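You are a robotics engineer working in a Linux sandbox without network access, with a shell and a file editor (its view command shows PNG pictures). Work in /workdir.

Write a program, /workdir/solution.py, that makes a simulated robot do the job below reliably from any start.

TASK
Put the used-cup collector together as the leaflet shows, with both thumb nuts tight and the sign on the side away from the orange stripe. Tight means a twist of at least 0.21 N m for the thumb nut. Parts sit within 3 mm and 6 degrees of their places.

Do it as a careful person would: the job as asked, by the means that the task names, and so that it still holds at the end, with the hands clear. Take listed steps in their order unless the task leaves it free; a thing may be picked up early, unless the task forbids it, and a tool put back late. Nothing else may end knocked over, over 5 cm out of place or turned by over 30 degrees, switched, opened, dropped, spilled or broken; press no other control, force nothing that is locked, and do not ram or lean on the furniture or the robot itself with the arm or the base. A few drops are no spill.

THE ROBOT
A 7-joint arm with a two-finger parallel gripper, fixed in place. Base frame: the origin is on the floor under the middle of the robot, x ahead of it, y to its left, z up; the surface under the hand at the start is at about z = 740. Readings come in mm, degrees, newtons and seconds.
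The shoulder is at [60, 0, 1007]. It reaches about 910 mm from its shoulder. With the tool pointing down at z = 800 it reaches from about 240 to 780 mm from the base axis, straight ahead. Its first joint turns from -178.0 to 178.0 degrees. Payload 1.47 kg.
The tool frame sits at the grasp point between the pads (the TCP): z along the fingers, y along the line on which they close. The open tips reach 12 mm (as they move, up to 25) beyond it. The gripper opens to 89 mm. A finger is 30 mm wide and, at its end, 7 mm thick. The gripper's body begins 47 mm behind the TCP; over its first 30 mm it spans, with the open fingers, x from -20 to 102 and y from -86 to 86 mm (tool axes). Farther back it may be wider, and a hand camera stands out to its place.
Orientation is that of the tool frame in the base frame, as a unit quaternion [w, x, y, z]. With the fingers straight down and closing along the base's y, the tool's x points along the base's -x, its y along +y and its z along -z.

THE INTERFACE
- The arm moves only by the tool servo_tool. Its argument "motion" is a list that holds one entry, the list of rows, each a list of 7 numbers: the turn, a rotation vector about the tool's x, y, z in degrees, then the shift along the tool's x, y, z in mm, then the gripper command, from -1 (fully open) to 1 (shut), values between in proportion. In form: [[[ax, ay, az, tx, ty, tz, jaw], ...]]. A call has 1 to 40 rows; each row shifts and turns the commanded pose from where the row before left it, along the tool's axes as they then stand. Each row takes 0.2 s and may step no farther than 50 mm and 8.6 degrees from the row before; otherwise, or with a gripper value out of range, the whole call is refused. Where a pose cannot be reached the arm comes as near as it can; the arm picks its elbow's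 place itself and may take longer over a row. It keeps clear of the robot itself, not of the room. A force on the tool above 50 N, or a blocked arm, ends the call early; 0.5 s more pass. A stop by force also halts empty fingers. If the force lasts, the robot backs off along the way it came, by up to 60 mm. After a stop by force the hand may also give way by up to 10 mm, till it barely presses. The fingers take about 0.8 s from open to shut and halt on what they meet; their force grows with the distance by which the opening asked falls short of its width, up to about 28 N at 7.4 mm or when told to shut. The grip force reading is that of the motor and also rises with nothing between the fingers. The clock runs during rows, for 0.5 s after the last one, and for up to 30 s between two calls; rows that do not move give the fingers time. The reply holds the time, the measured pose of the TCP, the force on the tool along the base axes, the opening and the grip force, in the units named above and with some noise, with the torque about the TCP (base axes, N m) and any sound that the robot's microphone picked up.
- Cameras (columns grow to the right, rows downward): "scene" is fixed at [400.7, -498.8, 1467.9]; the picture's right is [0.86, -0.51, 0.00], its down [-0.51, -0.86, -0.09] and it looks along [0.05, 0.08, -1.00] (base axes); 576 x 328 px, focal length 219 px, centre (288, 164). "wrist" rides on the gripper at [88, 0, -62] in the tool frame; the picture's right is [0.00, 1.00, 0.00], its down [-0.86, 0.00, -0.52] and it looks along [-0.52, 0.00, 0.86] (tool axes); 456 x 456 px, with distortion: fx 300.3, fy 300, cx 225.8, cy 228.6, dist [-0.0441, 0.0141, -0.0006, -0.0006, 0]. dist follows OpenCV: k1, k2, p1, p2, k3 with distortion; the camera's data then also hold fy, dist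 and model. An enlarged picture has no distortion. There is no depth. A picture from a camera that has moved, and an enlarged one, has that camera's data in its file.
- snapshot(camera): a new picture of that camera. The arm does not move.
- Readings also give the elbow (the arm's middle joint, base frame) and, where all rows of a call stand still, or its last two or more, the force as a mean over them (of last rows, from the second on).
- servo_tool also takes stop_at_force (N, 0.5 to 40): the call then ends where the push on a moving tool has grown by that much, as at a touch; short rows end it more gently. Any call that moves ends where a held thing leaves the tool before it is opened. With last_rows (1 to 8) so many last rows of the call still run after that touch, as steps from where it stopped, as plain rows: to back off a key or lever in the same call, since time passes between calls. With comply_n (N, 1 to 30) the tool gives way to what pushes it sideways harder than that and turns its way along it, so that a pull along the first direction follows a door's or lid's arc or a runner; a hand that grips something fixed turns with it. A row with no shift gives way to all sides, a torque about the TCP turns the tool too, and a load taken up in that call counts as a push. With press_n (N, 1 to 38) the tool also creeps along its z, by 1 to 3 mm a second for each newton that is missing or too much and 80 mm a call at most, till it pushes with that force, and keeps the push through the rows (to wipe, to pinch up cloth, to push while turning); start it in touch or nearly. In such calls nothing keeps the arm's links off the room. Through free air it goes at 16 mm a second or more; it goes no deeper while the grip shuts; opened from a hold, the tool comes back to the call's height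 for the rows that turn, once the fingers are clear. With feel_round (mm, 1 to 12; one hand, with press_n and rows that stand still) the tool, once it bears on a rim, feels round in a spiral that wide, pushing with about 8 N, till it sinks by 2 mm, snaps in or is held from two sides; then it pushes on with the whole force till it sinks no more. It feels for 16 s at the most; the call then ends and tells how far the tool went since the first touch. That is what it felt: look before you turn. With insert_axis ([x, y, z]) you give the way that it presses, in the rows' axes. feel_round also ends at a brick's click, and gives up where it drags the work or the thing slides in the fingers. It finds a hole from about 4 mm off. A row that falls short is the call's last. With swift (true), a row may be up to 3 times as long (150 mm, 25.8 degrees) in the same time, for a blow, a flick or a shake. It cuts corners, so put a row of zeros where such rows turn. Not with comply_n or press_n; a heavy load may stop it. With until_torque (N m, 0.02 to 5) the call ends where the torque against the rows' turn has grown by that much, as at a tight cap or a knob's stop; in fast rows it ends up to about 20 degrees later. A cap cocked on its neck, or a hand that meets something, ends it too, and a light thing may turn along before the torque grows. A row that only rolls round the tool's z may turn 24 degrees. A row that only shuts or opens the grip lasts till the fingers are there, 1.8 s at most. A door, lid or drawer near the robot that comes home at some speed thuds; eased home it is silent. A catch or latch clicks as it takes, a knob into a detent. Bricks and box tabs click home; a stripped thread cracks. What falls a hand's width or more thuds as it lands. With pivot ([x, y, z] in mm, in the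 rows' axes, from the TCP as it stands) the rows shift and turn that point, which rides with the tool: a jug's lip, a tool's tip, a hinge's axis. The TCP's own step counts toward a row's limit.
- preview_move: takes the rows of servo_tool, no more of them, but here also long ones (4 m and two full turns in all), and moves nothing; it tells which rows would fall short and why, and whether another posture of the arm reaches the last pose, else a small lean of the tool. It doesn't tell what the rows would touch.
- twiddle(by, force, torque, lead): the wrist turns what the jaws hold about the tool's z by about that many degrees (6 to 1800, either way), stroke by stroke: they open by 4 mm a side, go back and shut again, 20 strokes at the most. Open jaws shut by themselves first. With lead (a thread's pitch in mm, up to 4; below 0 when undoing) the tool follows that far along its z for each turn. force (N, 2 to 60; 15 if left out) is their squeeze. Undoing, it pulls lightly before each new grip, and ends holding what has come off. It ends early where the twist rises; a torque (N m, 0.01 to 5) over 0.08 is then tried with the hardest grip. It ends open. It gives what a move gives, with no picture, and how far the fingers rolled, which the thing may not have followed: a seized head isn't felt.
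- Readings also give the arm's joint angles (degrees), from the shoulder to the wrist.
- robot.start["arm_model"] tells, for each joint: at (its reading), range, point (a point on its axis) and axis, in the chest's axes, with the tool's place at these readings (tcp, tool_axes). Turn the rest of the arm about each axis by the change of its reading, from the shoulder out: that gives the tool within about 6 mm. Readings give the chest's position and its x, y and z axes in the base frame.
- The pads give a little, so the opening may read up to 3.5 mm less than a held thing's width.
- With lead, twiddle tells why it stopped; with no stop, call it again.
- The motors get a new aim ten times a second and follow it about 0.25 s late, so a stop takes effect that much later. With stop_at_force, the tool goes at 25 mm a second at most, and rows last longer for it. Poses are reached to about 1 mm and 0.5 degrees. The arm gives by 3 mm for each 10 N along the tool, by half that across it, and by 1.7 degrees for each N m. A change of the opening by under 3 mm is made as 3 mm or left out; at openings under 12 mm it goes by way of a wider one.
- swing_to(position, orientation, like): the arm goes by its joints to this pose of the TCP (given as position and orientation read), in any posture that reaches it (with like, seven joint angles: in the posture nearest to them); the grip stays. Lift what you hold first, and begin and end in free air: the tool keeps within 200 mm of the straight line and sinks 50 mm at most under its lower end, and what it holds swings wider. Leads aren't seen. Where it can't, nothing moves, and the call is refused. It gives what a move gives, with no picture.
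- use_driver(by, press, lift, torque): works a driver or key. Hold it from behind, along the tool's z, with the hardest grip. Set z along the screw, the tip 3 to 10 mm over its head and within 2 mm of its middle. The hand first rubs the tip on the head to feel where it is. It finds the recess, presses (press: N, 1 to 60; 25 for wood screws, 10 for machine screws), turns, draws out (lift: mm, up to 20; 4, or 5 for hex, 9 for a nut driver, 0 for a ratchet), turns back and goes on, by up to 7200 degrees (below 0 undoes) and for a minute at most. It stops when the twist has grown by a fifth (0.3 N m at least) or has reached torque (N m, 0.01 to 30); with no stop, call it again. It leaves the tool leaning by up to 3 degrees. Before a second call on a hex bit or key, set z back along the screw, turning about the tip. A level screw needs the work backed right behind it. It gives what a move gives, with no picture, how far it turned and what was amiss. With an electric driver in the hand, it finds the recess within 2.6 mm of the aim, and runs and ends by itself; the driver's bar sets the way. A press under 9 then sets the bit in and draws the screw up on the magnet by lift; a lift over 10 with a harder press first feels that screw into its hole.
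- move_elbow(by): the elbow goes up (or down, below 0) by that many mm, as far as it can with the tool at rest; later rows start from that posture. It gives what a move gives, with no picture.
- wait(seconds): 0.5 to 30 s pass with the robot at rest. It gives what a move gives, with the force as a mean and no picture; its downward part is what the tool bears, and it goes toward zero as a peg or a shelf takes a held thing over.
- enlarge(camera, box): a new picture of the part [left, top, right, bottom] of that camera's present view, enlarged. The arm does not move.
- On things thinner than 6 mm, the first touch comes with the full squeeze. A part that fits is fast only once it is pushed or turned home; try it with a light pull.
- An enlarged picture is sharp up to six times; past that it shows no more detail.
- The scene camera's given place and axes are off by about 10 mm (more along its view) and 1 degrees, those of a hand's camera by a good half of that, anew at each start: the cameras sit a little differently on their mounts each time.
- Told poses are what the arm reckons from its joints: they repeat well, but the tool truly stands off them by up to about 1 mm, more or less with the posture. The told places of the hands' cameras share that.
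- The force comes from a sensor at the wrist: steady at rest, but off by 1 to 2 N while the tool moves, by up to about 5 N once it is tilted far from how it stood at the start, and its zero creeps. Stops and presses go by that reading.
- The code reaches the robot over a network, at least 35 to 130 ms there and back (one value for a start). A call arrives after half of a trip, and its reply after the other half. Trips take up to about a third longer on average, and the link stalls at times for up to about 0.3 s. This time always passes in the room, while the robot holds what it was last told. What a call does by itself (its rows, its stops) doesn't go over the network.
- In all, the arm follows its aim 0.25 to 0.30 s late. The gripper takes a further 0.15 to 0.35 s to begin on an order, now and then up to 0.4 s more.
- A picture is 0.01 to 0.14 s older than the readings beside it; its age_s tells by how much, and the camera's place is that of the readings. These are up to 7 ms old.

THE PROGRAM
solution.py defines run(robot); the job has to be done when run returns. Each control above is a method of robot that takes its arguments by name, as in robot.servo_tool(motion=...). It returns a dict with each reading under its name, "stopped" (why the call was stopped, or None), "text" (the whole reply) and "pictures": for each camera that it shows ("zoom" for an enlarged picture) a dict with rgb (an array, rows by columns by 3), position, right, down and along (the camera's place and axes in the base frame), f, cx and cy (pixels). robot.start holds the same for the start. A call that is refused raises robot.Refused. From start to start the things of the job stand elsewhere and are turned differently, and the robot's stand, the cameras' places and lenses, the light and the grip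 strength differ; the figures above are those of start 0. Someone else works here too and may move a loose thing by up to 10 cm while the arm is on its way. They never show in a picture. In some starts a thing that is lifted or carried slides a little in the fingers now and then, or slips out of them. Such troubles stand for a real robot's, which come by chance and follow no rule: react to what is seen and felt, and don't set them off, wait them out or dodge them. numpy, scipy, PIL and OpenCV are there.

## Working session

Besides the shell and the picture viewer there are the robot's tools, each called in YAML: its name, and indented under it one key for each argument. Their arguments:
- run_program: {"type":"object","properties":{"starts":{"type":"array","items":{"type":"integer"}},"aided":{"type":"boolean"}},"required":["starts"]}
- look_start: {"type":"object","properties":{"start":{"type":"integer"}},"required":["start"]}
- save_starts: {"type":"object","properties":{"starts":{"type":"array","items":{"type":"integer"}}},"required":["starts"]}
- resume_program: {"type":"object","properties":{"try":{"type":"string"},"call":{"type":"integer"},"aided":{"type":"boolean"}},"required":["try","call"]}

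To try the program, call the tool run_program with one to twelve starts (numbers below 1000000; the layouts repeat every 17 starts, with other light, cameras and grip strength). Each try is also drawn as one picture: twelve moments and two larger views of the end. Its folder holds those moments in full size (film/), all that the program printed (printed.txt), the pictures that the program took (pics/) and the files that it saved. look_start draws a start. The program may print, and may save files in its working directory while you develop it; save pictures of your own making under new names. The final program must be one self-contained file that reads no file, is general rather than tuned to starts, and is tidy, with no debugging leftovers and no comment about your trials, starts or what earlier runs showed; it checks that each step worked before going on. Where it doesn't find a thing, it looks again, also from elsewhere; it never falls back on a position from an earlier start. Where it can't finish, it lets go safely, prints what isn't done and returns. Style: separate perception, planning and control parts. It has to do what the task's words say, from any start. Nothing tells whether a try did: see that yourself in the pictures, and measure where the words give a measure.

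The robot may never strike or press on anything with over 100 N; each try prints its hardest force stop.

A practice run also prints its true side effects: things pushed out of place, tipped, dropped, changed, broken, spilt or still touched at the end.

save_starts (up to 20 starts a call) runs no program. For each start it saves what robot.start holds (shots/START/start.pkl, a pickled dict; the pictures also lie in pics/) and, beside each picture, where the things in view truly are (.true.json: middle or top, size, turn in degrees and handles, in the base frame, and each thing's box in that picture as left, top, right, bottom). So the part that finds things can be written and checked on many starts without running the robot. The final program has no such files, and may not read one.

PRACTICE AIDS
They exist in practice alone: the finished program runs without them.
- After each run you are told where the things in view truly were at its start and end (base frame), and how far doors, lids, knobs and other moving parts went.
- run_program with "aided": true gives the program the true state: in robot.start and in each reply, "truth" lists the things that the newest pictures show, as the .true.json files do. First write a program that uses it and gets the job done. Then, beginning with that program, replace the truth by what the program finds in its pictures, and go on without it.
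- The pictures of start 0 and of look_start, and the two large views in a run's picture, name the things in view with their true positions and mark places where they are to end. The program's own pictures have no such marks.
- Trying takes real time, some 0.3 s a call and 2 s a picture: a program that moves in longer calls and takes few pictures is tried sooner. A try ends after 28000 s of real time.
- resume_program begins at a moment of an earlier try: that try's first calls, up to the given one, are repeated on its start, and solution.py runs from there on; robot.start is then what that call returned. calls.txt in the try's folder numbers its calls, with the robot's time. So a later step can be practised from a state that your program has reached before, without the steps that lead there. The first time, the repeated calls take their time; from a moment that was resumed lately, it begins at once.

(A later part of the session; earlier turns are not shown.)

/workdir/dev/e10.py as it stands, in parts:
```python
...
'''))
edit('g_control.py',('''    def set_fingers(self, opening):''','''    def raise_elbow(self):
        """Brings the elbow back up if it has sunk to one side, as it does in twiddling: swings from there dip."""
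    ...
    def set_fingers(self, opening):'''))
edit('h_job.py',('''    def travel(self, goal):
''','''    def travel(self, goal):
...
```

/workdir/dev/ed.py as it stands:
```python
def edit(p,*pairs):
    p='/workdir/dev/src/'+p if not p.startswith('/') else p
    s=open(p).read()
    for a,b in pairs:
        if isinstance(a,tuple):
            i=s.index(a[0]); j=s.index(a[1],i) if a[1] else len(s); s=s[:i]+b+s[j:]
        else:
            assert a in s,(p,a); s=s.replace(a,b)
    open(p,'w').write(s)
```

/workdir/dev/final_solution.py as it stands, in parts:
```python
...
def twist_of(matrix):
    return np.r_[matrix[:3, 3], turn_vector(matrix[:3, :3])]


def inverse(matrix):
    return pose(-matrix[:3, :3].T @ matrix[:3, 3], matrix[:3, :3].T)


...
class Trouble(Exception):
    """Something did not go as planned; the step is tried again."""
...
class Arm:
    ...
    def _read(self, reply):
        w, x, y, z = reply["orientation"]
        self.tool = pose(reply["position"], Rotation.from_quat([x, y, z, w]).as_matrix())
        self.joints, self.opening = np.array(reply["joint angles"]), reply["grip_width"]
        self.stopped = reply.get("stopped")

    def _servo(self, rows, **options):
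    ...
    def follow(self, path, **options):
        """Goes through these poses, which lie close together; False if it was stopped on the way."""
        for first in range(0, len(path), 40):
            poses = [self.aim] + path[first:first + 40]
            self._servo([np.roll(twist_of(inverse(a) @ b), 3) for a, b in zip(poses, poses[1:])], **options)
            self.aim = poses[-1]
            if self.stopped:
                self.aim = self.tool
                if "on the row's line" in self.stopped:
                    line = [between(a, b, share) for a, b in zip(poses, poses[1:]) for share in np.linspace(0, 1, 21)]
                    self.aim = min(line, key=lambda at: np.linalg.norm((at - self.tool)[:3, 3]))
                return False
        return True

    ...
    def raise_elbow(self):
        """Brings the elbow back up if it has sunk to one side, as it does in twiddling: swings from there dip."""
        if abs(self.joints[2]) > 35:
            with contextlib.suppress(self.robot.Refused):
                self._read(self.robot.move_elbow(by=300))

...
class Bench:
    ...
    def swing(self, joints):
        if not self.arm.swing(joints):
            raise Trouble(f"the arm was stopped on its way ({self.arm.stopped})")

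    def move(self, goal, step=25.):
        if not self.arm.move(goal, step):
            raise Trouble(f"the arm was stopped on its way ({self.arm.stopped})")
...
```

```bash
cd /workdir/runs; sed -n '190,203p;240,251p' 053_start194/calls_full.txt | cut -c1-420; echo; grep -n -B7 -A12 "not in the fingers" 053_start190/notes.txt | cut -c1-210
```

```text
190 servo_tool {'rows': 2, 'sum': [0.0, 0.0, 0.0, 0.0, 0.0, 0.0], 'jaw': np.float64(-0.03)} -> [214.4, -190.8, 917.9] [-71.1, -25.6, -0.8, 150.7, 22.6, 77.7, -140.9] [-0.6, 0.3, -1.1] [0.04, -0.12, -0.06] 45.6 0.1 ["joints allow a turn about the tool's z of: [360.0, -40.0]"]
191 swing_to {'position': [236.3, -154.5, 907.3], 'like': [-41.3, -47.7, 0.0, 165.1, 0.0, 62.6, 63.7]} REFUSED it found no way there; nothing moved
192 servo_tool {'rows': 1, 'sum': [0.17, -0.11, 0.25, -0.26, -0.15, -0.13], 'jaw': np.float64(-0.03)} -> [214.4, -190.8, 917.9] [-71.1, -25.6, -0.8, 150.7, 22.6, 77.7, -140.9] [-0.6, 0.4, -1.2] [0.03, -0.13, -0.07] 45.6 0.0 ["joints allow a turn about the tool's z of: [360.0, -40.0]"]
193 servo_tool {'rows': 40, 'sum': [-8.15, -12.93, 94.63, 9.88, -17.47, 19.35], 'jaw': np.float64(-0.03)} -> [221.5, -166.5, 907.9] [-84.3, -42.1, 27.2, 157.4, 26.3, 75.0, -42.0] [-0.3, 0.0, -0.4] [0.01, -0.04, -0.01] 45.6 0.1 ["joints allow a turn about the tool's z of: [270.0, -220.0]"]
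194 servo_tool {'rows': 31, 'sum': [-6.0, 10.26, 71.9, -5.18, -17.23, 2.03], 'jaw': np.float64(-0.03)} -> [236.8, -154.7, 907.5] [-91.6, -65.8, 44.7, 162.0, 40.9, 79.0, 26.2] [0.1, -0.1, -0.2] [0.02, 0.02, -0.01] 45.6 0.0 ["joints allow a turn about the tool's z of: [100.0, -70.0]"]
195 servo_tool {'rows': 5, 'sum': [-0.0, -0.0, 0.0, 0.0, -0.01, 119.95], 'jaw': np.float64(-0.03)} -> [236.3, -154.7, 834.7] [-91.0, -59.2, 57.8, 168.9, 53.1, 65.6, 24.3] [-0.1, 0.0, -0.1] [0.01, 0.0, 0.0] 45.6 0.0 ["out of reach, approached as far as the arm can: row 4 (row 4: the arm would meet the robot's body; short by 24.0 mm and 0.0 degrees)", "joints allow a turn about the tool's z of: [0.0, -290.0]"]
196 wait {'seconds': 0.5} -> [236.3, -154.8, 834.9] [-90.9, -59.2, 57.7, 168.9, 53.1, 65.6, 24.3] [0.1, 0.0, -0.1] [0.01, 0.02, 0.0] 45.6 0.1 []
197 enlarge {'camera': 'wrist', 'box': [172, 164, 263, 255]} -> 
198 servo_tool {'rows': 1, 'sum': [-0.04, 0.02, -0.0, -1.32, -0.76, 0.0], 'jaw': np.float64(-0.03)} -> [237.3, -154.0, 835.0] [-90.7, -59.3, 57.8, 168.9, 53.2, 65.6, 24.5] [0.1, -0.1, -0.2] [0.01, 0.01, 0.0] 45.6 0.0 ["joints allow a turn about the tool's z of: [30.0, -290.0]"]
199 servo_tool {'stop_at_force': 4, 'rows': 5, 'sum': [0.0, 0.0, -0.0, 0.0, 0.0, 19.92], 'jaw': np.float64(-0.03)} -> [237.6, -153.9, 815.3] [-78.5, -42.8, 48.0, 171.9, 42.6, 48.5, 34.5] [0.1, -0.1, -0.2] [0.01, 0.02, 0.0] 45.6 0.0 ["joints allow a turn about the tool's z of: [0.0, -280.0]"]
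200 servo_tool {'rows': 2, 'sum': [0.0, 0.0, 0.0, 0.0, 0.0, 0.0], 'jaw': np.float64(1.0)} -> [237.5, -153.8, 815.4] [-78.4, -42.8, 48.0, 171.9, 42.6, 48.5, 34.5] [0.0, 0.0, -0.2] [0.01, 0.01, 0.0] 0.0 17.8 ["joints allow a turn about the tool's z of: [0.0, -280.0]"]
201 servo_tool {'rows': 2, 'sum': [0.0, 0.0, 0.0, 0.0, 0.0, 0.0], 'jaw': np.float64(-0.03)} -> [237.5, -153.8, 815.4] [-78.4, -42.8, 48.0, 171.9, 42.6, 48.5, 34.5] [0.0, 0.0, -0.1] [0.01, 0.01, 0.0] 46.0 0.0 ["joints allow a turn about the tool's z of: [0.0, -280.0]"]
202 servo_tool {'rows': 1, 'sum': [0.04, -0.02, 0.0, 1.32, 0.76, -19.92], 'jaw': np.float64(-0.03)} -> [235.6, -155.0, 835.3] [-78.0, -47.5, 44.4, 170.8, 39.6, 54.3, 34.8] [0.1, 0.3, -0.3] [-0.05, 0.02, -0.01] 46.0 0.1 ["joints allow a turn about the tool's z of: [90.0, -290.0]"]
203 wait {'seconds': 0.5} -> [235.8, -155.1, 835.0] [-78.1, -47.4, 44.5, 170.7, 39.6, 54.3, 34.8] [0.1, 0.0, -0.1] [-0.01, 0.02, -0.01] 46.0 0.1 []
240 servo_tool {'rows': 1, 'sum': [-0.01, 0.0, 0.0, 0.06, 0.06, 0.04], 'jaw': np.float64(-0.03)} -> [215.8, -189.7, 917.1] [-71.2, -25.7, -0.4, 150.9, 23.0, 77.6, -140.9] [-0.5, 0.2, -1.1] [0.05, -0.11, -0.04] 46.0 0.0 ["joints allow a turn about the tool's z of: [360.0, -40.0]"]
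241 wait {'seconds': 0.5} -> [215.8, -189.7, 917.1] [-71.2, -25.7, -0.4, 150.9, 23.0, 77.6, -140.9] [-0.5, 0.2, -1.0] [0.05, -0.11, -0.04] 46.0 0.1 []
242 enlarge {'camera': 'wrist', 'box': [0, 0, 456, 456]} -> 
243 servo_tool {'rows': 2, 'sum': [0.0, 0.0, 0.0, 0.0, 0.0, 0.0], 'jaw': np.float64(-0.03)} -> [215.8, -189.7, 917.1] [-71.2, -25.7, -0.4, 150.9, 23.0, 77.6, -140.9] [-0.6, 0.2, -1.0] [0.05, -0.13, -0.04] 46.0 0.1 ["joints allow a turn about the tool's z of: [360.0, -40.0]"]
244 swing_to {'position': [223.0, -142.5, 823.2], 'like': [-41.2, -41.2, 0.0, 177.1, 0.0, 44.1, 33.8]} -> [222.8, -142.5, 823.0] [-41.1, -40.9, -0.4, 176.9, 0.1, 44.2, 33.3] [0.2, -0.1, -0.2] [0.02, 0.03, 0.01] 46.0 0.0 []
245 servo_tool {'rows': 2, 'sum': [-0.0, -0.0, 0.0, 14.88, -9.96, 35.79], 'jaw': np.float64(-0.03)} -> [235.5, -153.9, 787.2] [-41.2, -25.5, -0.2, 176.1, 0.0, 29.4, 33.6] [0.2, -0.2, 0.0] [0.03, 0.02, 0.0] 46.0 0.0 ["joints allow a turn about the tool's z of: [160.0, -250.0]"]
246 wait {'seconds': 0.5} -> [235.4, -153.9, 787.3] [-41.2, -25.6, -0.1, 176.1, 0.0, 29.4, 33.6] [0.1, -0.2, 0.0] [0.04, 0.02, 0.0] 46.0 0.1 []
247 enlarge {'camera': 'wrist', 'box': [166, 213, 257, 304]} -> 
248 servo_tool {'rows': 1, 'sum': [-0.05, -0.07, 0.0, -0.84, -0.29, 0.0], 'jaw': np.float64(-0.03)} -> [236.2, -153.2, 787.4] [-41.0, -25.6, 0.0, 176.1, 0.1, 29.4, 33.8] [0.1, 0.0, 0.0] [0.0, 0.02, 0.0] 46.0 0.1 ["joints allow a turn about the tool's z of: [160.0, -250.0]"]
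249 servo_tool {'stop_at_force': 4, 'rows': 5, 'sum': [0.0, 0.0, -0.0, 0.0, 0.0, 19.95], 'jaw': np.float64(-0.03)} -> [236.4, -153.0, 767.1] [-41.0, -18.8, -0.1, 176.5, 0.1, 22.2, 33.8] [0.3, -0.2, 0.1] [0.03, 0.04, 0.0] 46.0 0.1 ["joints allow a turn about the tool's z of: [160.0, -250.0]"]
250 servo_tool {'rows': 2, 'sum': [0.0, 0.0, 0.0, 0.0, 0.0, 0.0], 'jaw': np.float64(1.0)} -> [236.6, -153.2, 767.3] [-41.0, -18.8, -0.1, 176.5, 0.1, 22.2, 33.8] [0.2, -0.1, 0.2] [0.02, 0.02, 0.0] 30.0 23.8 ["joints allow a turn about the tool's z of: [160.0, -250.0]"]
251 servo_tool {'rows': 4, 'sum': [0.0, 0.0, -0.0, -0.02, 0.01, -15.0], 'jaw': np.float64(1.0)} -> [236.1, -152.7, 781.4] [-41.0, -23.8, -0.1, 176.3, 0.1, 27.4, 33.8] [0.3, -0.1, -0.1] [0.01, 0.04, 0.0] 30.0 23.8 ["joints allow a turn about the tool's z of: [160.0, -250.0]"]

46-50/187 still there: drain bottle m0.90 e0.90 v1.00 at[-0.4 -0.5 13.8] tilt0.6
47-51/187 still there: cup tube m0.88 e0.88 v0.83 at[  0.4 -81.8  14.1] tilt0.4
48-52/187 still there: cup tube m0.83 e0.83 v0.85 at[-0.1 82.2 14.3] tilt0.1
49-53/191 locate: top plate m0.67 e0.67 v1.00 at[-165.1   -0.2   10.2] tilt0.1
50-54/196 before grasp: top plate m0.79 e0.79 v0.69 at[-165.1    0.4   10.6] tilt0.2 [   0.      0.     32.18  127.28 -127.28   -0.  ]
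51-55/199 grip: 38.00
52-56/203 in hand: top plate m0.41 e0.41 v0.62 at[-165.7   -1.5   24.3] tilt11.0 [ -3.97   0.5  -26.1   -0.14 -11.3   -0.47] 0.00
53:57/203 TROUBLE: the top plate is not in the fingers as it was
54-58/206 dropped: top plate [-165.13    0.46   82.57]
55-59/207 TROUBLE: the arm was stopped on its way (stopped in row 1: the held thing left the tool; the commanded pose is now the measured one)
56-60/212 collector: base m0.83 e0.83 v1.00 at[ 0.1  0.7 -0. ] tilt0.0 [ 0.11  0.74 -0.01 -0.   -0.    0.06]
57-61/212 still there: drain bottle m0.86 e0.86 v1.00 at[-0.4 -0.5 13.8] tilt0.5
58-62/212 still there: cup tube m0.89 e0.89 v0.85 at[  0.5 -81.8  14.1] tilt0.4
59-63/212 still there: cup tube m0.84 e0.84 v0.84 at[-0.2 82.2 14.2] tilt0.2
60-64/228 search: top plate m0.72 e0.72 v0.92 at[-167.3    0.2   10.2] tilt0.7 m0.27 e0.27 v0.94 at[-168.    58.7    9.1] tilt5.1 m0.27 e0.30 v0.72 at[ -1.5   0.6 140.7] tilt3.7
61-68/240 examined: top plate m0.79 e0.79 v0.91 at[-167.4    0.2   10.3] tilt0.1
62-71/245 before grasp: top plate m0.79 e0.79 v0.70 at[-167.5    0.5   10.7] tilt0.2 [   0.      0.     32.18  127.28 -127.28   -0.  ]
63-72/248 grip: 38.00
64-73/252 in hand: top plate m0.84 e0.84 v0.59 at[-167.6    0.4   50.9] tilt0.3 [-0.05 -0.3  -0.13  0.15  0.03 -0.08] 38.00
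65-74/259 in hand: top plate m0.80 e0.80 v0.59 at[ -0.1  -0.3 185.2] tilt0.1 [ 0.01 -0.02 -0.01 -0.03  0.   -0.02] 38.00
```

```bash
cd /workdir/runs; echo "runs with logs: $(ls 0[345]*/calls_full.txt | wc -l)"; grep -H "out of reach\|short by" 0[345]*/calls_full.txt | sed 's/calls_full.txt//; s/{.*} -> .*\["out/ out/' | cut -c1-230; echo; grep -H "REFUSED" 0[345]*/calls_full.txt | sed 's/calls_full.txt//' | cut -c1-210; echo; cat 0[345]*/calls_full.txt | grep -o '\[["'"'"'].*$' | sed 's/[-0-9.]\+/N/g' | sort | uniq -c | sort -rn | head -30 | cut -c1-250
```

```text
runs with logs: 75
032_start112/:105 servo_tool  out of reach, approached as far as the arm can: row 1 (row 1: the arm would meet the robot's body; short by 17.0 mm and 2.0 degrees)", "joints allow a turn about the tool's z of: [0.0, -200.0]"]
032_start112/:114 servo_tool  out of reach, approached as far as the arm can: row 13 (row 13: the arm would meet the robot's body; short by 16.0 mm and 2.0 degrees)", "joints allow a turn about the tool's z of: [0.0, -200.0]"]
032_start112/:150 servo_tool  out of reach, approached as far as the arm can: row 9 (row 9: the arm would meet the robot's body; short by 8.0 mm and 1.0 degrees)", "joints allow a turn about the tool's z of: [220.0, -20.0]"]
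032_start112/:155 servo_tool  out of reach, approached as far as the arm can: row 19 (row 19: the arm would meet the robot's body; short by 4.0 mm and 0.0 degrees)", "joints allow a turn about the tool's z of: [0.0, -30.0]"]
032_start112/:156 servo_tool  out of reach, approached as far as the arm can: row 1 (row 1: the arm would meet the robot's body; short by 3.0 mm and 0.0 degrees)", "joints allow a turn about the tool's z of: [0.0, -30.0]"]
032_start112/:157 servo_tool  out of reach, approached as far as the arm can: row 1 (row 1: the arm would meet the robot's body; short by 3.0 mm and 0.0 degrees)", "joints allow a turn about the tool's z of: [0.0, -30.0]"]
032_start112/:162 servo_tool  out of reach, approached as far as the arm can: row 18 (row 18: the arm would meet the robot's body; short by 11.0 mm and 2.0 degrees)", "joints allow a turn about the tool's z of: [0.0, -40.0]"]
032_start112/:163 servo_tool  out of reach, approached as far as the arm can: row 1 (row 1: the arm would meet the robot's body; short by 14.0 mm and 2.0 degrees)", "joints allow a turn about the tool's z of: [0.0, -40.0]"]
032_start112/:164 servo_tool  out of reach, approached as far as the arm can: row 1 (row 1: the arm would meet the robot's body; short by 14.0 mm and 2.0 degrees)", "joints allow a turn about the tool's z of: [0.0, -40.0]"]
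032_start112/:165 servo_tool  out of reach, approached as far as the arm can: row 1 (row 1: the arm would meet the robot's body; short by 14.0 mm and 2.0 degrees)", "joints allow a turn about the tool's z of: [0.0, -40.0]"]
032_start112/:179 servo_tool  out of reach, approached as far as the arm can: row 3 (row 3: the arm would meet the robot's body; short by 18.0 mm and 2.0 degrees)", "joints allow a turn about the tool's z of: [0.0, -190.0]"]
032_start112/:225 servo_tool  out of reach, approached as far as the arm can: row 4 (row 4: the arm would meet the robot's body; short by 17.0 mm and 2.0 degrees)", "joints allow a turn about the tool's z of: [0.0, -200.0]"]
041_start148/:545 servo_tool  out of reach, approached as far as the arm can: row 2 (row 2: the arm would meet the robot's body; short by 3.0 mm and 1.0 degrees)", "joints allow a turn about the tool's z of: [30.0, -10.0]"]
041_start148/:552 servo_tool  out of reach, approached as far as the arm can: row 1 (row 1: the arm would meet the robot's body; short by 7.0 mm and 0.0 degrees)", "joints allow a turn about the tool's z of: [20.0, 0.0]"]
042_start161/:1779 servo_tool  out of reach, approached as far as the arm can: row 1 (row 1: the arm would meet the robot's body; short by 3.0 mm and 2.0 degrees)", "joints allow a turn about the tool's z of: [0.0, -30.0]"]
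042_start161/:2899 servo_tool  out of reach, approached as far as the arm can: row 2 (row 2: the arm would meet the robot's body; short by 3.0 mm and 1.0 degrees)", "joints allow a turn about the tool's z of: [0.0, -10.0]"]
046_start165/:467 servo_tool  out of reach, approached as far as the arm can: row 4 (row 4: the arm would meet the robot's body; short by 4.0 mm and 0.0 degrees)", "joints allow a turn about the tool's z of: [80.0, -30.0]"]
053_start194/:195 servo_tool  out of reach, approached as far as the arm can: row 4 (row 4: the arm would meet the robot's body; short by 24.0 mm and 0.0 degrees)", "joints allow a turn about the tool's z of: [0.0, -290.0]"]
053_start194/:204 move_elbow {'by': 300} -> [236.1, -155.2, 835.1] [-51.7, -38.1, 13.1, 172.8, 11.5, 45.2, 55.4] [0.3, -0.1, -0.2] [0.02, 0.03, -0.01] 46.0 0.0 ['out of reach, approached as far as the arm can: row 1']
053_start194/:219 servo_tool  out of reach, approached as far as the arm can: row 4 (row 4: the arm would meet the robot's body; short by 12.0 mm and 0.0 degrees)", "joints allow a turn about the tool's z of: [0.0, -310.0]"]
053_start194/:228 move_elbow {'by': 300} -> [235.4, -155.3, 822.7] [-52.7, -35.6, 14.7, 173.7, 12.7, 41.8, 84.6] [0.3, 0.2, -0.1] [-0.02, 0.04, 0.0] 46.0 0.1 ['out of reach, approached as far as the arm can: row 1']
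053_start194/:238 move_elbow {'by': 300} -> [423.1, 71.3, 1136.9] [-69.1, -78.4, 41.4, 127.4, 48.5, 86.6, -2.4] [0.2, 0.6, -1.0] [-0.11, -0.04, -0.05] 46.0 0.1 ['out of reach, approached as far as the arm can: row 1']
053_start196/:275 move_elbow {'by': 300} -> [327.2, -463.6, 962.0] [-26.1, 15.4, -38.0, 102.2, 10.6, 65.6, 127.7] [0.2, 0.3, 0.5] [-0.04, 0.03, -0.01] 44.4 0.0 ['out of reach, approached as far as the arm can: row 1']
053_start196/:284 move_elbow {'by': 300} -> [327.3, -464.5, 958.3] [-22.9, 17.0, -41.9, 101.7, 12.1, 66.1, 135.5] [0.2, 0.3, 0.9] [-0.04, 0.03, -0.01] 47.3 0.1 ['out of reach, approached as far as the arm can: row 1']

032_start111/:273 swing_to {'position': [349.5, -196.5, 1051.0], 'like': [-30.4, -50.0, 0.0, 154.3, -10.5, 45.9, 20.0]} REFUSED it found no way there; nothing moved
032_start112/:102 swing_to {'position': [-220.8, 325.8, 1110.0], 'like': [130.8, -32.6, 0.0, 135.3, -0.0, 46.3, 0.0]} REFUSED it found no way there; nothing moved
032_start112/:111 swing_to {'position': [-346.1, 141.8, 1110.0], 'like': [160.8, -32.6, 0.0, 135.3, -0.0, 46.3, 0.0]} REFUSED it found no way there; nothing moved
032_start112/:129 swing_to {'position': [-279.5, 394.0, 1110.0], 'like': [130.7, -14.6, 0.0, 120.8, -0.0, 42.8, 0.0]} REFUSED it found no way there; nothing moved
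032_start112/:143 swing_to {'position': [-346.2, 141.6, 1110.0], 'like': [160.8, -32.6, 0.0, 135.3, -0.0, 46.3, 0.0]} REFUSED it found no way there; nothing moved
032_start112/:148 swing_to {'position': [-248.3, 299.9, 1110.0], 'like': [135.8, -32.6, 0.0, 135.3, -0.0, 46.3, 0.0]} REFUSED it found no way there; nothing moved
032_start112/:153 swing_to {'position': [-92.7, 402.0, 1110.0], 'like': [110.8, -32.6, 0.0, 135.3, -0.0, 46.3, 0.0]} REFUSED it found no way there; nothing moved
032_start112/:160 swing_to {'position': [-309.6, -220.0, 1110.0], 'like': [-149.2, -32.6, 0.0, 135.3, -0.0, 46.3, 0.0]} REFUSED it found no way there; nothing moved
032_start112/:174 swing_to {'position': [-431.2, 171.2, 1110.0], 'like': [160.8, -14.6, 0.0, 120.8, -0.0, 42.8, 0.0]} REFUSED it found no way there; nothing moved
032_start112/:182 swing_to {'position': [-312.8, 362.7, 1110.0], 'like': [135.8, -14.6, 0.0, 120.8, -0.0, 42.8, 0.0]} REFUSED it found no way there; nothing moved
032_start112/:190 swing_to {'position': [-387.0, -266.1, 1110.0], 'like': [-149.2, -14.6, 0.0, 120.8, -0.0, 42.8, 0.0]} REFUSED it found no way there; nothing moved
032_start112/:197 swing_to {'position': [143.2, 513.3, 1110.0], 'like': [80.8, -14.6, 0.0, 120.8, -0.0, 42.8, 0.0]} REFUSED it found no way there; nothing moved
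032_start112/:221 swing_to {'position': [-346.0, 142.0, 1110.0], 'like': [160.7, -32.6, 0.0, 135.3, -0.0, 46.3, 0.0]} REFUSED it found no way there; nothing moved
032_start112/:313 swing_to {'position': [-159.9, 369.6, 1110.0], 'like': [120.7, -32.6, 0.0, 135.3, -0.0, 46.3, 0.0]} REFUSED it found no way there; nothing moved
032_start113/:128 swing_to {'position': [200.6, -233.2, 1051.9], 'like': [-82.1, -58.2, 0.0, 153.4, 29.6, 74.0, -72.9]} REFUSED it found no way there; nothing moved
032_start113/:133 swing_to {'position': [200.6, -233.2, 1051.9], 'like': [-82.1, -58.2, 0.0, 153.4, 29.6, 74.0, -72.9]} REFUSED it found no way there; nothing moved
032_start113/:137 swing_to {'position': [200.6, -233.2, 1051.9], 'like': [-82.1, -58.2, 0.0, 153.4, 29.6, 74.0, -72.9]} REFUSED it found no way there; nothing moved
032_start113/:497 swing_to {'position': [283.7, -295.9, 1121.5], 'like': [-55.9, -44.6, 0.0, 140.4, 7.0, 54.0, -13.7]} REFUSED it found no way there; nothing moved
032_start114/:134 swing_to {'position': [227.6, -13.0, 1129.4], 'like': [-16.9, -87.1, 0.0, 149.2, 8.6, 88.0, -14.8]} REFUSED it found no way there; nothing moved
033_start111/:41 swing_to {'position': [280.2, -378.0, 1258.2], 'like': [-61.6, -44.1, 0.0, 139.7, 46.8, 21.5, 129.5]} REFUSED it found no way there; nothing moved
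035_start113/:309 swing_to {'position': [200.7, -255.2, 1050.8], 'like': [-85.8, -37.6, 0.0, 140.0, 30.5, 84.9, -105.7]} REFUSED it found no way there; nothing moved
035_start113/:625 swing_to {'position': [407.9, -403.0, 1062.4], 'like': [-36.6, 11.4, 0.0, 91.1, -29.5, 83.0, 103.5]} REFUSED it found no way there; nothing moved
035_start118/:115 swing_to {'position': [423.1, -431.0, 868.2], 'like': [-71.6, 28.2, 0.0, 123.3, 101.6, 72.7, -151.8]} REFUSED it found no way there; nothing moved
036_start112/:386 swing_to {'position': [653.7, -108.6, 800.1], 'like': [-8.8, 28.9, 0.0, 113.9, -56.4, 21.5, -92.3]} REFUSED it found no way there; nothing moved
036_start113/:155 swing_to {'position': [200.5, -255.0, 1051.1], 'like': [-85.8, -37.7, 0.0, 140.0, 30.5, 85.0, -105.7]} REFUSED it found no way there; nothing moved
036_start113/:251 swing_to {'position': [104.9, -365.3, 1111.4], 'like': [-96.4, -38.7, 0.0, 135.8, 26.5, 64.9, -59.1]} REFUSED it found no way there; nothing moved
036_start113/:616 swing_to {'position': [450.3, -350.7, 1003.9], 'like': [-36.6, -3.1, 0.0, 153.9, 13.8, -36.0, -7.7]} REFUSED it found no way there; nothing moved
036_start122/:551 swing_to {'position': [391.1, -123.2, 999.0], 'like': [-38.1, -47.7, 0.0, 165.7, 65.0, 44.4, -84.5]} REFUSED it found no way there; nothing moved
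036_start122/:554 swing_to {'position': [424.5, -150.8, 1075.0], 'like': [-28.9, -47.4, 0.0, 158.2, 53.8, 29.2, -67.8]} REFUSED it found no way there; nothing moved
036_start127/:240 swing_to {'position': [125.5, -549.2, 906.2], 'like': [-69.6, 22.8, 0.0, 102.3, -41.2, 66.9, 112.9]} REFUSED it found no way there; nothing moved
036_start127/:461 swing_to {'position': [258.8, -329.3, 1122.4], 'like': [-63.6, -41.0, 0.0, 138.0, 11.7, 54.0, -23.0]} REFUSED it found no way there; nothing moved
037_start128/:303 swing_to {'position': [92.4, -255.0, 1099.5], 'like': [-79.9, -38.8, 0.0, 128.0, -2.9, 94.9, 144.5]} REFUSED it found no way there; nothing moved
037_start131/:522 swing_to {'position': [348.6, -150.1, 945.1], 'like': [-50.5, -43.8, 0.0, 168.9, 63.3, 50.6, 56.3]} REFUSED it found no way there; nothing moved
037_start131/:525 swing_to {'position': [380.1, -122.9, 978.1], 'like': [-44.2, -47.1, 0.0, 169.8, 75.5, 49.8, 71.1]} REFUSED it found no way there; nothing moved
037_start131/:528 swing_to {'position': [399.6, -112.2, 983.8], 'like': [-36.8, -45.4, 0.0, 168.5, 79.3, 43.6, 71.6]} REFUSED it found no way there; nothing moved
037_start131/:539 swing_to {'position': [425.7, -70.2, 1102.0], 'like': [-24.7, -37.0, 0.0, 135.9, 27.8, 64.8, -63.5]} REFUSED it found no way there; nothing moved
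041_start146/:681 swing_to {'position': [577.0, -67.0, 801.3], 'like': [-6.1, 17.7, 0.0, 130.0, -66.4, 19.9, -80.0]} REFUSED it found no way there; nothing moved
041_start147/:78 swing_to {'position': [200.8, -347.1, 1112.9], 'like': [-76.1, -41.6, 0.0, 139.0, 18.9, 57.0, -38.5]} REFUSED it found no way there; nothing moved
041_start148/:540 swing_to {'position': [346.9, -151.2, 945.0], 'like': [-51.8, -43.1, 0.0, 168.3, 63.0, 52.1, 57.9]} REFUSED it found no way there; nothing moved
041_start148/:543 swing_to {'position': [364.8, -136.5, 962.3], 'like': [-48.1, -45.3, 0.0, 169.2, 69.5, 51.2, 65.0]} REFUSED it found no way there; nothing moved
042_start155/:670 swing_to {'position': [576.0, -52.0, 1025.0], 'like': [-15.5, -7.2, 0.0, 153.2, -26.2, -32.8, 15.7]} REFUSED it found no way there; nothing moved
042_start161/:245 swing_to {'position': [126.6, -361.5, 1112.4], 'like': [-91.9, -39.9, 0.0, 136.8, 25.0, 63.3, -54.6]} REFUSED it found no way there; nothing moved
042_start161/:584 swing_to {'position': [126.6, -361.5, 1112.4], 'like': [-91.9, -39.9, 0.0, 136.8, 25.0, 63.3, -54.6]} REFUSED it found no way there; nothing moved
042_start161/:931 swing_to {'position': [126.6, -361.5, 1112.4], 'like': [-91.9, -39.9, 0.0, 136.8, 25.0, 63.3, -54.6]} REFUSED it found no way there; nothing moved
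042_start161/:1530 swing_to {'position': [126.6, -361.5, 1112.4], 'like': [-91.9, -39.9, 0.0, 136.8, 25.0, 63.3, -54.6]} REFUSED it found no way there; nothing moved
042_start161/:1775 swing_to {'position': [126.6, -361.5, 1112.4], 'like': [-91.9, -39.9, 0.0, 136.8, 25.0, 63.3, -54.6]} REFUSED it found no way there; nothing moved
042_start161/:2193 swing_to {'position': [126.6, -361.5, 1112.4], 'like': [-91.9, -39.9, 0.0, 136.8, 25.0, 63.3, -54.6]} REFUSED it found no way there; nothing moved
042_start161/:2603 swing_to {'position': [126.6, -361.5, 1112.4], 'like': [-91.9, -39.9, 0.0, 136.8, 25.0, 63.3, -54.6]} REFUSED it found no way there; nothing moved
042_start161/:2895 swing_to {'position': [126.6, -361.5, 1112.4], 'like': [-91.9, -39.9, 0.0, 136.8, 25.0, 63.3, -54.6]} REFUSED it found no way there; nothing moved
042_start161/:3254 swing_to {'position': [126.6, -361.5, 1112.4], 'like': [-91.9, -39.9, 0.0, 136.8, 25.0, 63.3, -54.6]} REFUSED it found no way there; nothing moved
042_start161/:3444 swing_to {'position': [126.6, -361.5, 1112.4], 'like': [-91.9, -39.9, 0.0, 136.8, 25.0, 63.3, -54.6]} REFUSED it found no way there; nothing moved
042_start161/:3904 swing_to {'position': [126.6, -361.5, 1112.4], 'like': [-91.9, -39.9, 0.0, 136.8, 25.0, 63.3, -54.6]} REFUSED it found no way there; nothing moved
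042_start161/:4234 swing_to {'position': [126.6, -361.5, 1112.4], 'like': [-91.9, -39.9, 0.0, 136.8, 25.0, 63.3, -54.6]} REFUSED it found no way there; nothing moved
042_start161/:4624 swing_to {'position': [126.6, -361.5, 1112.4], 'like': [-91.9, -39.9, 0.0, 136.8, 25.0, 63.3, -54.6]} REFUSED it found no way there; nothing moved
042_start161/:5004 swing_to {'position': [126.6, -361.5, 1112.4], 'like': [-91.9, -39.9, 0.0, 136.8, 25.0, 63.3, -54.6]} REFUSED it found no way there; nothing moved
042_start161/:5460 swing_to {'position': [126.6, -361.5, 1112.4], 'like': [-91.9, -39.9, 0.0, 136.8, 25.0, 63.3, -54.6]} REFUSED it found no way there; nothing moved
042_start161/:5468 swing_to {'position': [205.2, -340.0, 1106.9], 'like': [-72.8, -16.9, 0.0, 110.9, 8.8, 90.8, -118.3]} REFUSED it found no way there; nothing moved
042_start161/:5795 swing_to {'position': [126.6, -361.5, 1112.4], 'like': [-91.9, -39.9, 0.0, 136.8, 25.0, 63.3, -54.6]} REFUSED it found no way there; nothing moved
042_start161/:6052 swing_to {'position': [126.6, -361.5, 1112.4], 'like': [-91.9, -39.9, 0.0, 136.8, 25.0, 63.3, -54.6]} REFUSED it found no way there; nothing moved
042_start161/:6388 swing_to {'position': [126.6, -361.5, 1112.4], 'like': [-91.9, -39.9, 0.0, 136.8, 25.0, 63.3, -54.6]} REFUSED it found no way there; nothing moved
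042_start161/:6804 swing_to {'position': [126.6, -361.5, 1112.4], 'like': [-91.9, -39.9, 0.0, 136.8, 25.0, 63.3, -54.6]} REFUSED it found no way there; nothing moved
042_start161/:7181 swing_to {'position': [126.6, -361.5, 1112.4], 'like': [-91.9, -39.9, 0.0, 136.8, 25.0, 63.3, -54.6]} REFUSED it found no way there; nothing moved
042_start161/:7376 swing_to {'position': [126.6, -361.5, 1112.4], 'like': [-91.9, -39.9, 0.0, 136.8, 25.0, 63.3, -54.6]} REFUSED it found no way there; nothing moved
042_start161/:7748 swing_to {'position': [126.6, -361.5, 1112.4], 'like': [-91.9, -39.9, 0.0, 136.8, 25.0, 63.3, -54.6]} REFUSED it found no way there; nothing moved
042_start161/:7994 swing_to {'position': [260.8, -325.6, 1122.4], 'like': [-63.0, -41.6, 0.0, 138.3, 11.5, 54.1, -22.5]} REFUSED it found no way there; nothing moved
044_start162/:381 swing_to {'position': [214.9, -363.4, 1112.4], 'like': [-74.0, -37.6, 0.0, 136.9, 18.1, 54.4, -36.6]} REFUSED it found no way there; nothing moved
044_start162/:1335 swing_to {'position': [182.0, -322.6, 1112.4], 'like': [-88.4, -36.7, 0.0, 132.4, 30.6, 76.9, -79.1]} REFUSED it found no way there; nothing moved
044_start162/:2158 swing_to {'position': [204.6, -314.5, 1112.4], 'like': [-83.6, -38.2, 0.0, 133.8, 30.0, 74.5, -74.7]} REFUSED it found no way there; nothing moved
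045_start162/:516 swing_to {'position': [199.3, -317.4, 1112.4], 'like': [-84.7, -37.7, 0.0, 133.4, 30.1, 75.0, -75.8]} REFUSED it found no way there; nothing moved
046_start165/:462 swing_to {'position': [347.6, -120.1, 904.4], 'like': [-49.6, -40.4, 0.0, 175.7, 79.4, 50.9, 52.4]} REFUSED it found no way there; nothing moved
046_start165/:465 swing_to {'position': [347.7, -120.2, 944.6], 'like': [-51.3, -49.4, 0.0, 174.6, 71.1, 54.8, 64.3]} REFUSED it found no way there; nothing moved
046_start165/:468 swing_to {'position': [381.3, -121.9, 978.5], 'like': [-44.1, -46.8, 0.0, 169.8, 76.4, 49.8, 70.6]} REFUSED it found no way there; nothing moved
053_start194/:191 swing_to {'position': [236.3, -154.5, 907.3], 'like': [-41.3, -47.7, 0.0, 165.1, 0.0, 62.6, 63.7]} REFUSED it found no way there; nothing moved
053_start194/:215 swing_to {'position': [236.4, -154.1, 907.3], 'like': [-41.2, -47.7, 0.0, 165.1, 0.0, 62.6, 93.8]} REFUSED it found no way there; nothing moved
053_start194/:230 swing_to {'position': [423.2, 71.7, 1101.8], 'like': [25.1, -37.4, 0.0, 136.2, -27.8, 65.0, 63.4]} REFUSED it found no way there; nothing moved

  20990 ["joints allow a turn about the tool's z of: [N, N]"]
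     45 ["joints allow a turn about the tool's z of: [N, N]", 'the tool went since the first touch: [N, N, N]']
     19 ["out of reach, approached as far as the arm can: row N (row N: the arm would meet the robot's body; short by N mm and N degrees)", "joints allow a turn about the tool's z of: [N, N]"]
      5 ['out of reach, approached as far as the arm can: row N']
```

```bash
cd /workdir/dev; cat > e11.py <<'E'
from ed import edit
edit('g_control.py',('''        self.stopped = reply.get("stopped")
''','''        self.stopped, self.fell_short = reply.get("stopped"), "out of reach" in reply.get("text", "")
'''),
('''            self.aim = poses[-1]
            if self.stopped:
''','''            self.aim = self.tool if self.fell_short else poses[-1]
            miss = twist_of(inverse(poses[-1]) @ self.aim)
            if np.linalg.norm(miss[:3]) > 6 or np.linalg.norm(miss[3:]) > 2.5:
                self.stopped = self.stopped or "out of reach"
            if self.stopped:
'''))
edit('h_job.py',('''            raise Trouble(f"the arm was stopped on its way ({self.arm.stopped})")

    def move(self''','''            raise Trouble(f"the arm was stopped on its way ({self.arm.stopped})")
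        self.arm.raise_elbow()

    def move(self'''))
E
python e11.py && python final.py && cp final_solution.py ../solution.py && cd .. && python -m py_compile solution.py && md5sum solution.py && grep -n "def follow" -A20 solution.py && grep -n "def swing" -A6 solution.py | tail -8; rm -rf dev/src_bak10; cp -r dev/src dev/src_bak10
```

```text
2105 lines; long: []
unused: ['_', '__init__', 'run']
edges {'eye'}
[] []
d2b0311022bedf9fae0d23384197096b  solution.py
1438:    def follow(self, path, **options):
1439-        """Goes through these poses, which lie close together; False if it was stopped on the way."""
1440-        for first in range(0, len(path), 40):
1441-            poses = [self.aim] + path[first:first + 40]
1442-            self._servo([np.roll(twist_of(inverse(a) @ b), 3) for a, b in zip(poses, poses[1:])], **options)
1443-            self.aim = self.tool if self.fell_short else poses[-1]
1444-            miss = twist_of(inverse(poses[-1]) @ self.aim)
1445-            if np.linalg.norm(miss[:3]) > 6 or np.linalg.norm(miss[3:]) > 2.5:
1446-                self.stopped = self.stopped or "out of reach"
1447-            if self.stopped:
1448-                self.aim = self.tool
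1449-                if "on the row's line" in self.stopped:
1450-                    line = [between(a, b, share) for a, b in zip(poses, poses[1:]) for share in np.linspace(0, 1, 21)]
1451-                    self.aim = min(line, key=lambda at: np.linalg.norm((at - self.tool)[:3, 3]))
1452-                return False
1453-        return True
1454-
1455-    def move(self, goal, step=25., **options):
1456-        """Goes straight to the goal; False if it was stopped on the way."""
1457-        way = twist_of(inverse(self.aim) @ goal)
1458-        count = int(np.ceil(max(np.linalg.norm(way[:3]) / step, np.linalg.norm(way[3:]) / 6, 1)))
--
1525:    def swing(self, joints):
1526-        if not self.arm.swing(joints):
1527-            raise Trouble(f"the arm was stopped on its way ({self.arm.stopped})")
1528-        self.arm.raise_elbow()
1529-
1530-    def move(self, goal, step=25.):
1531-        if not self.arm.move(goal, step):
```

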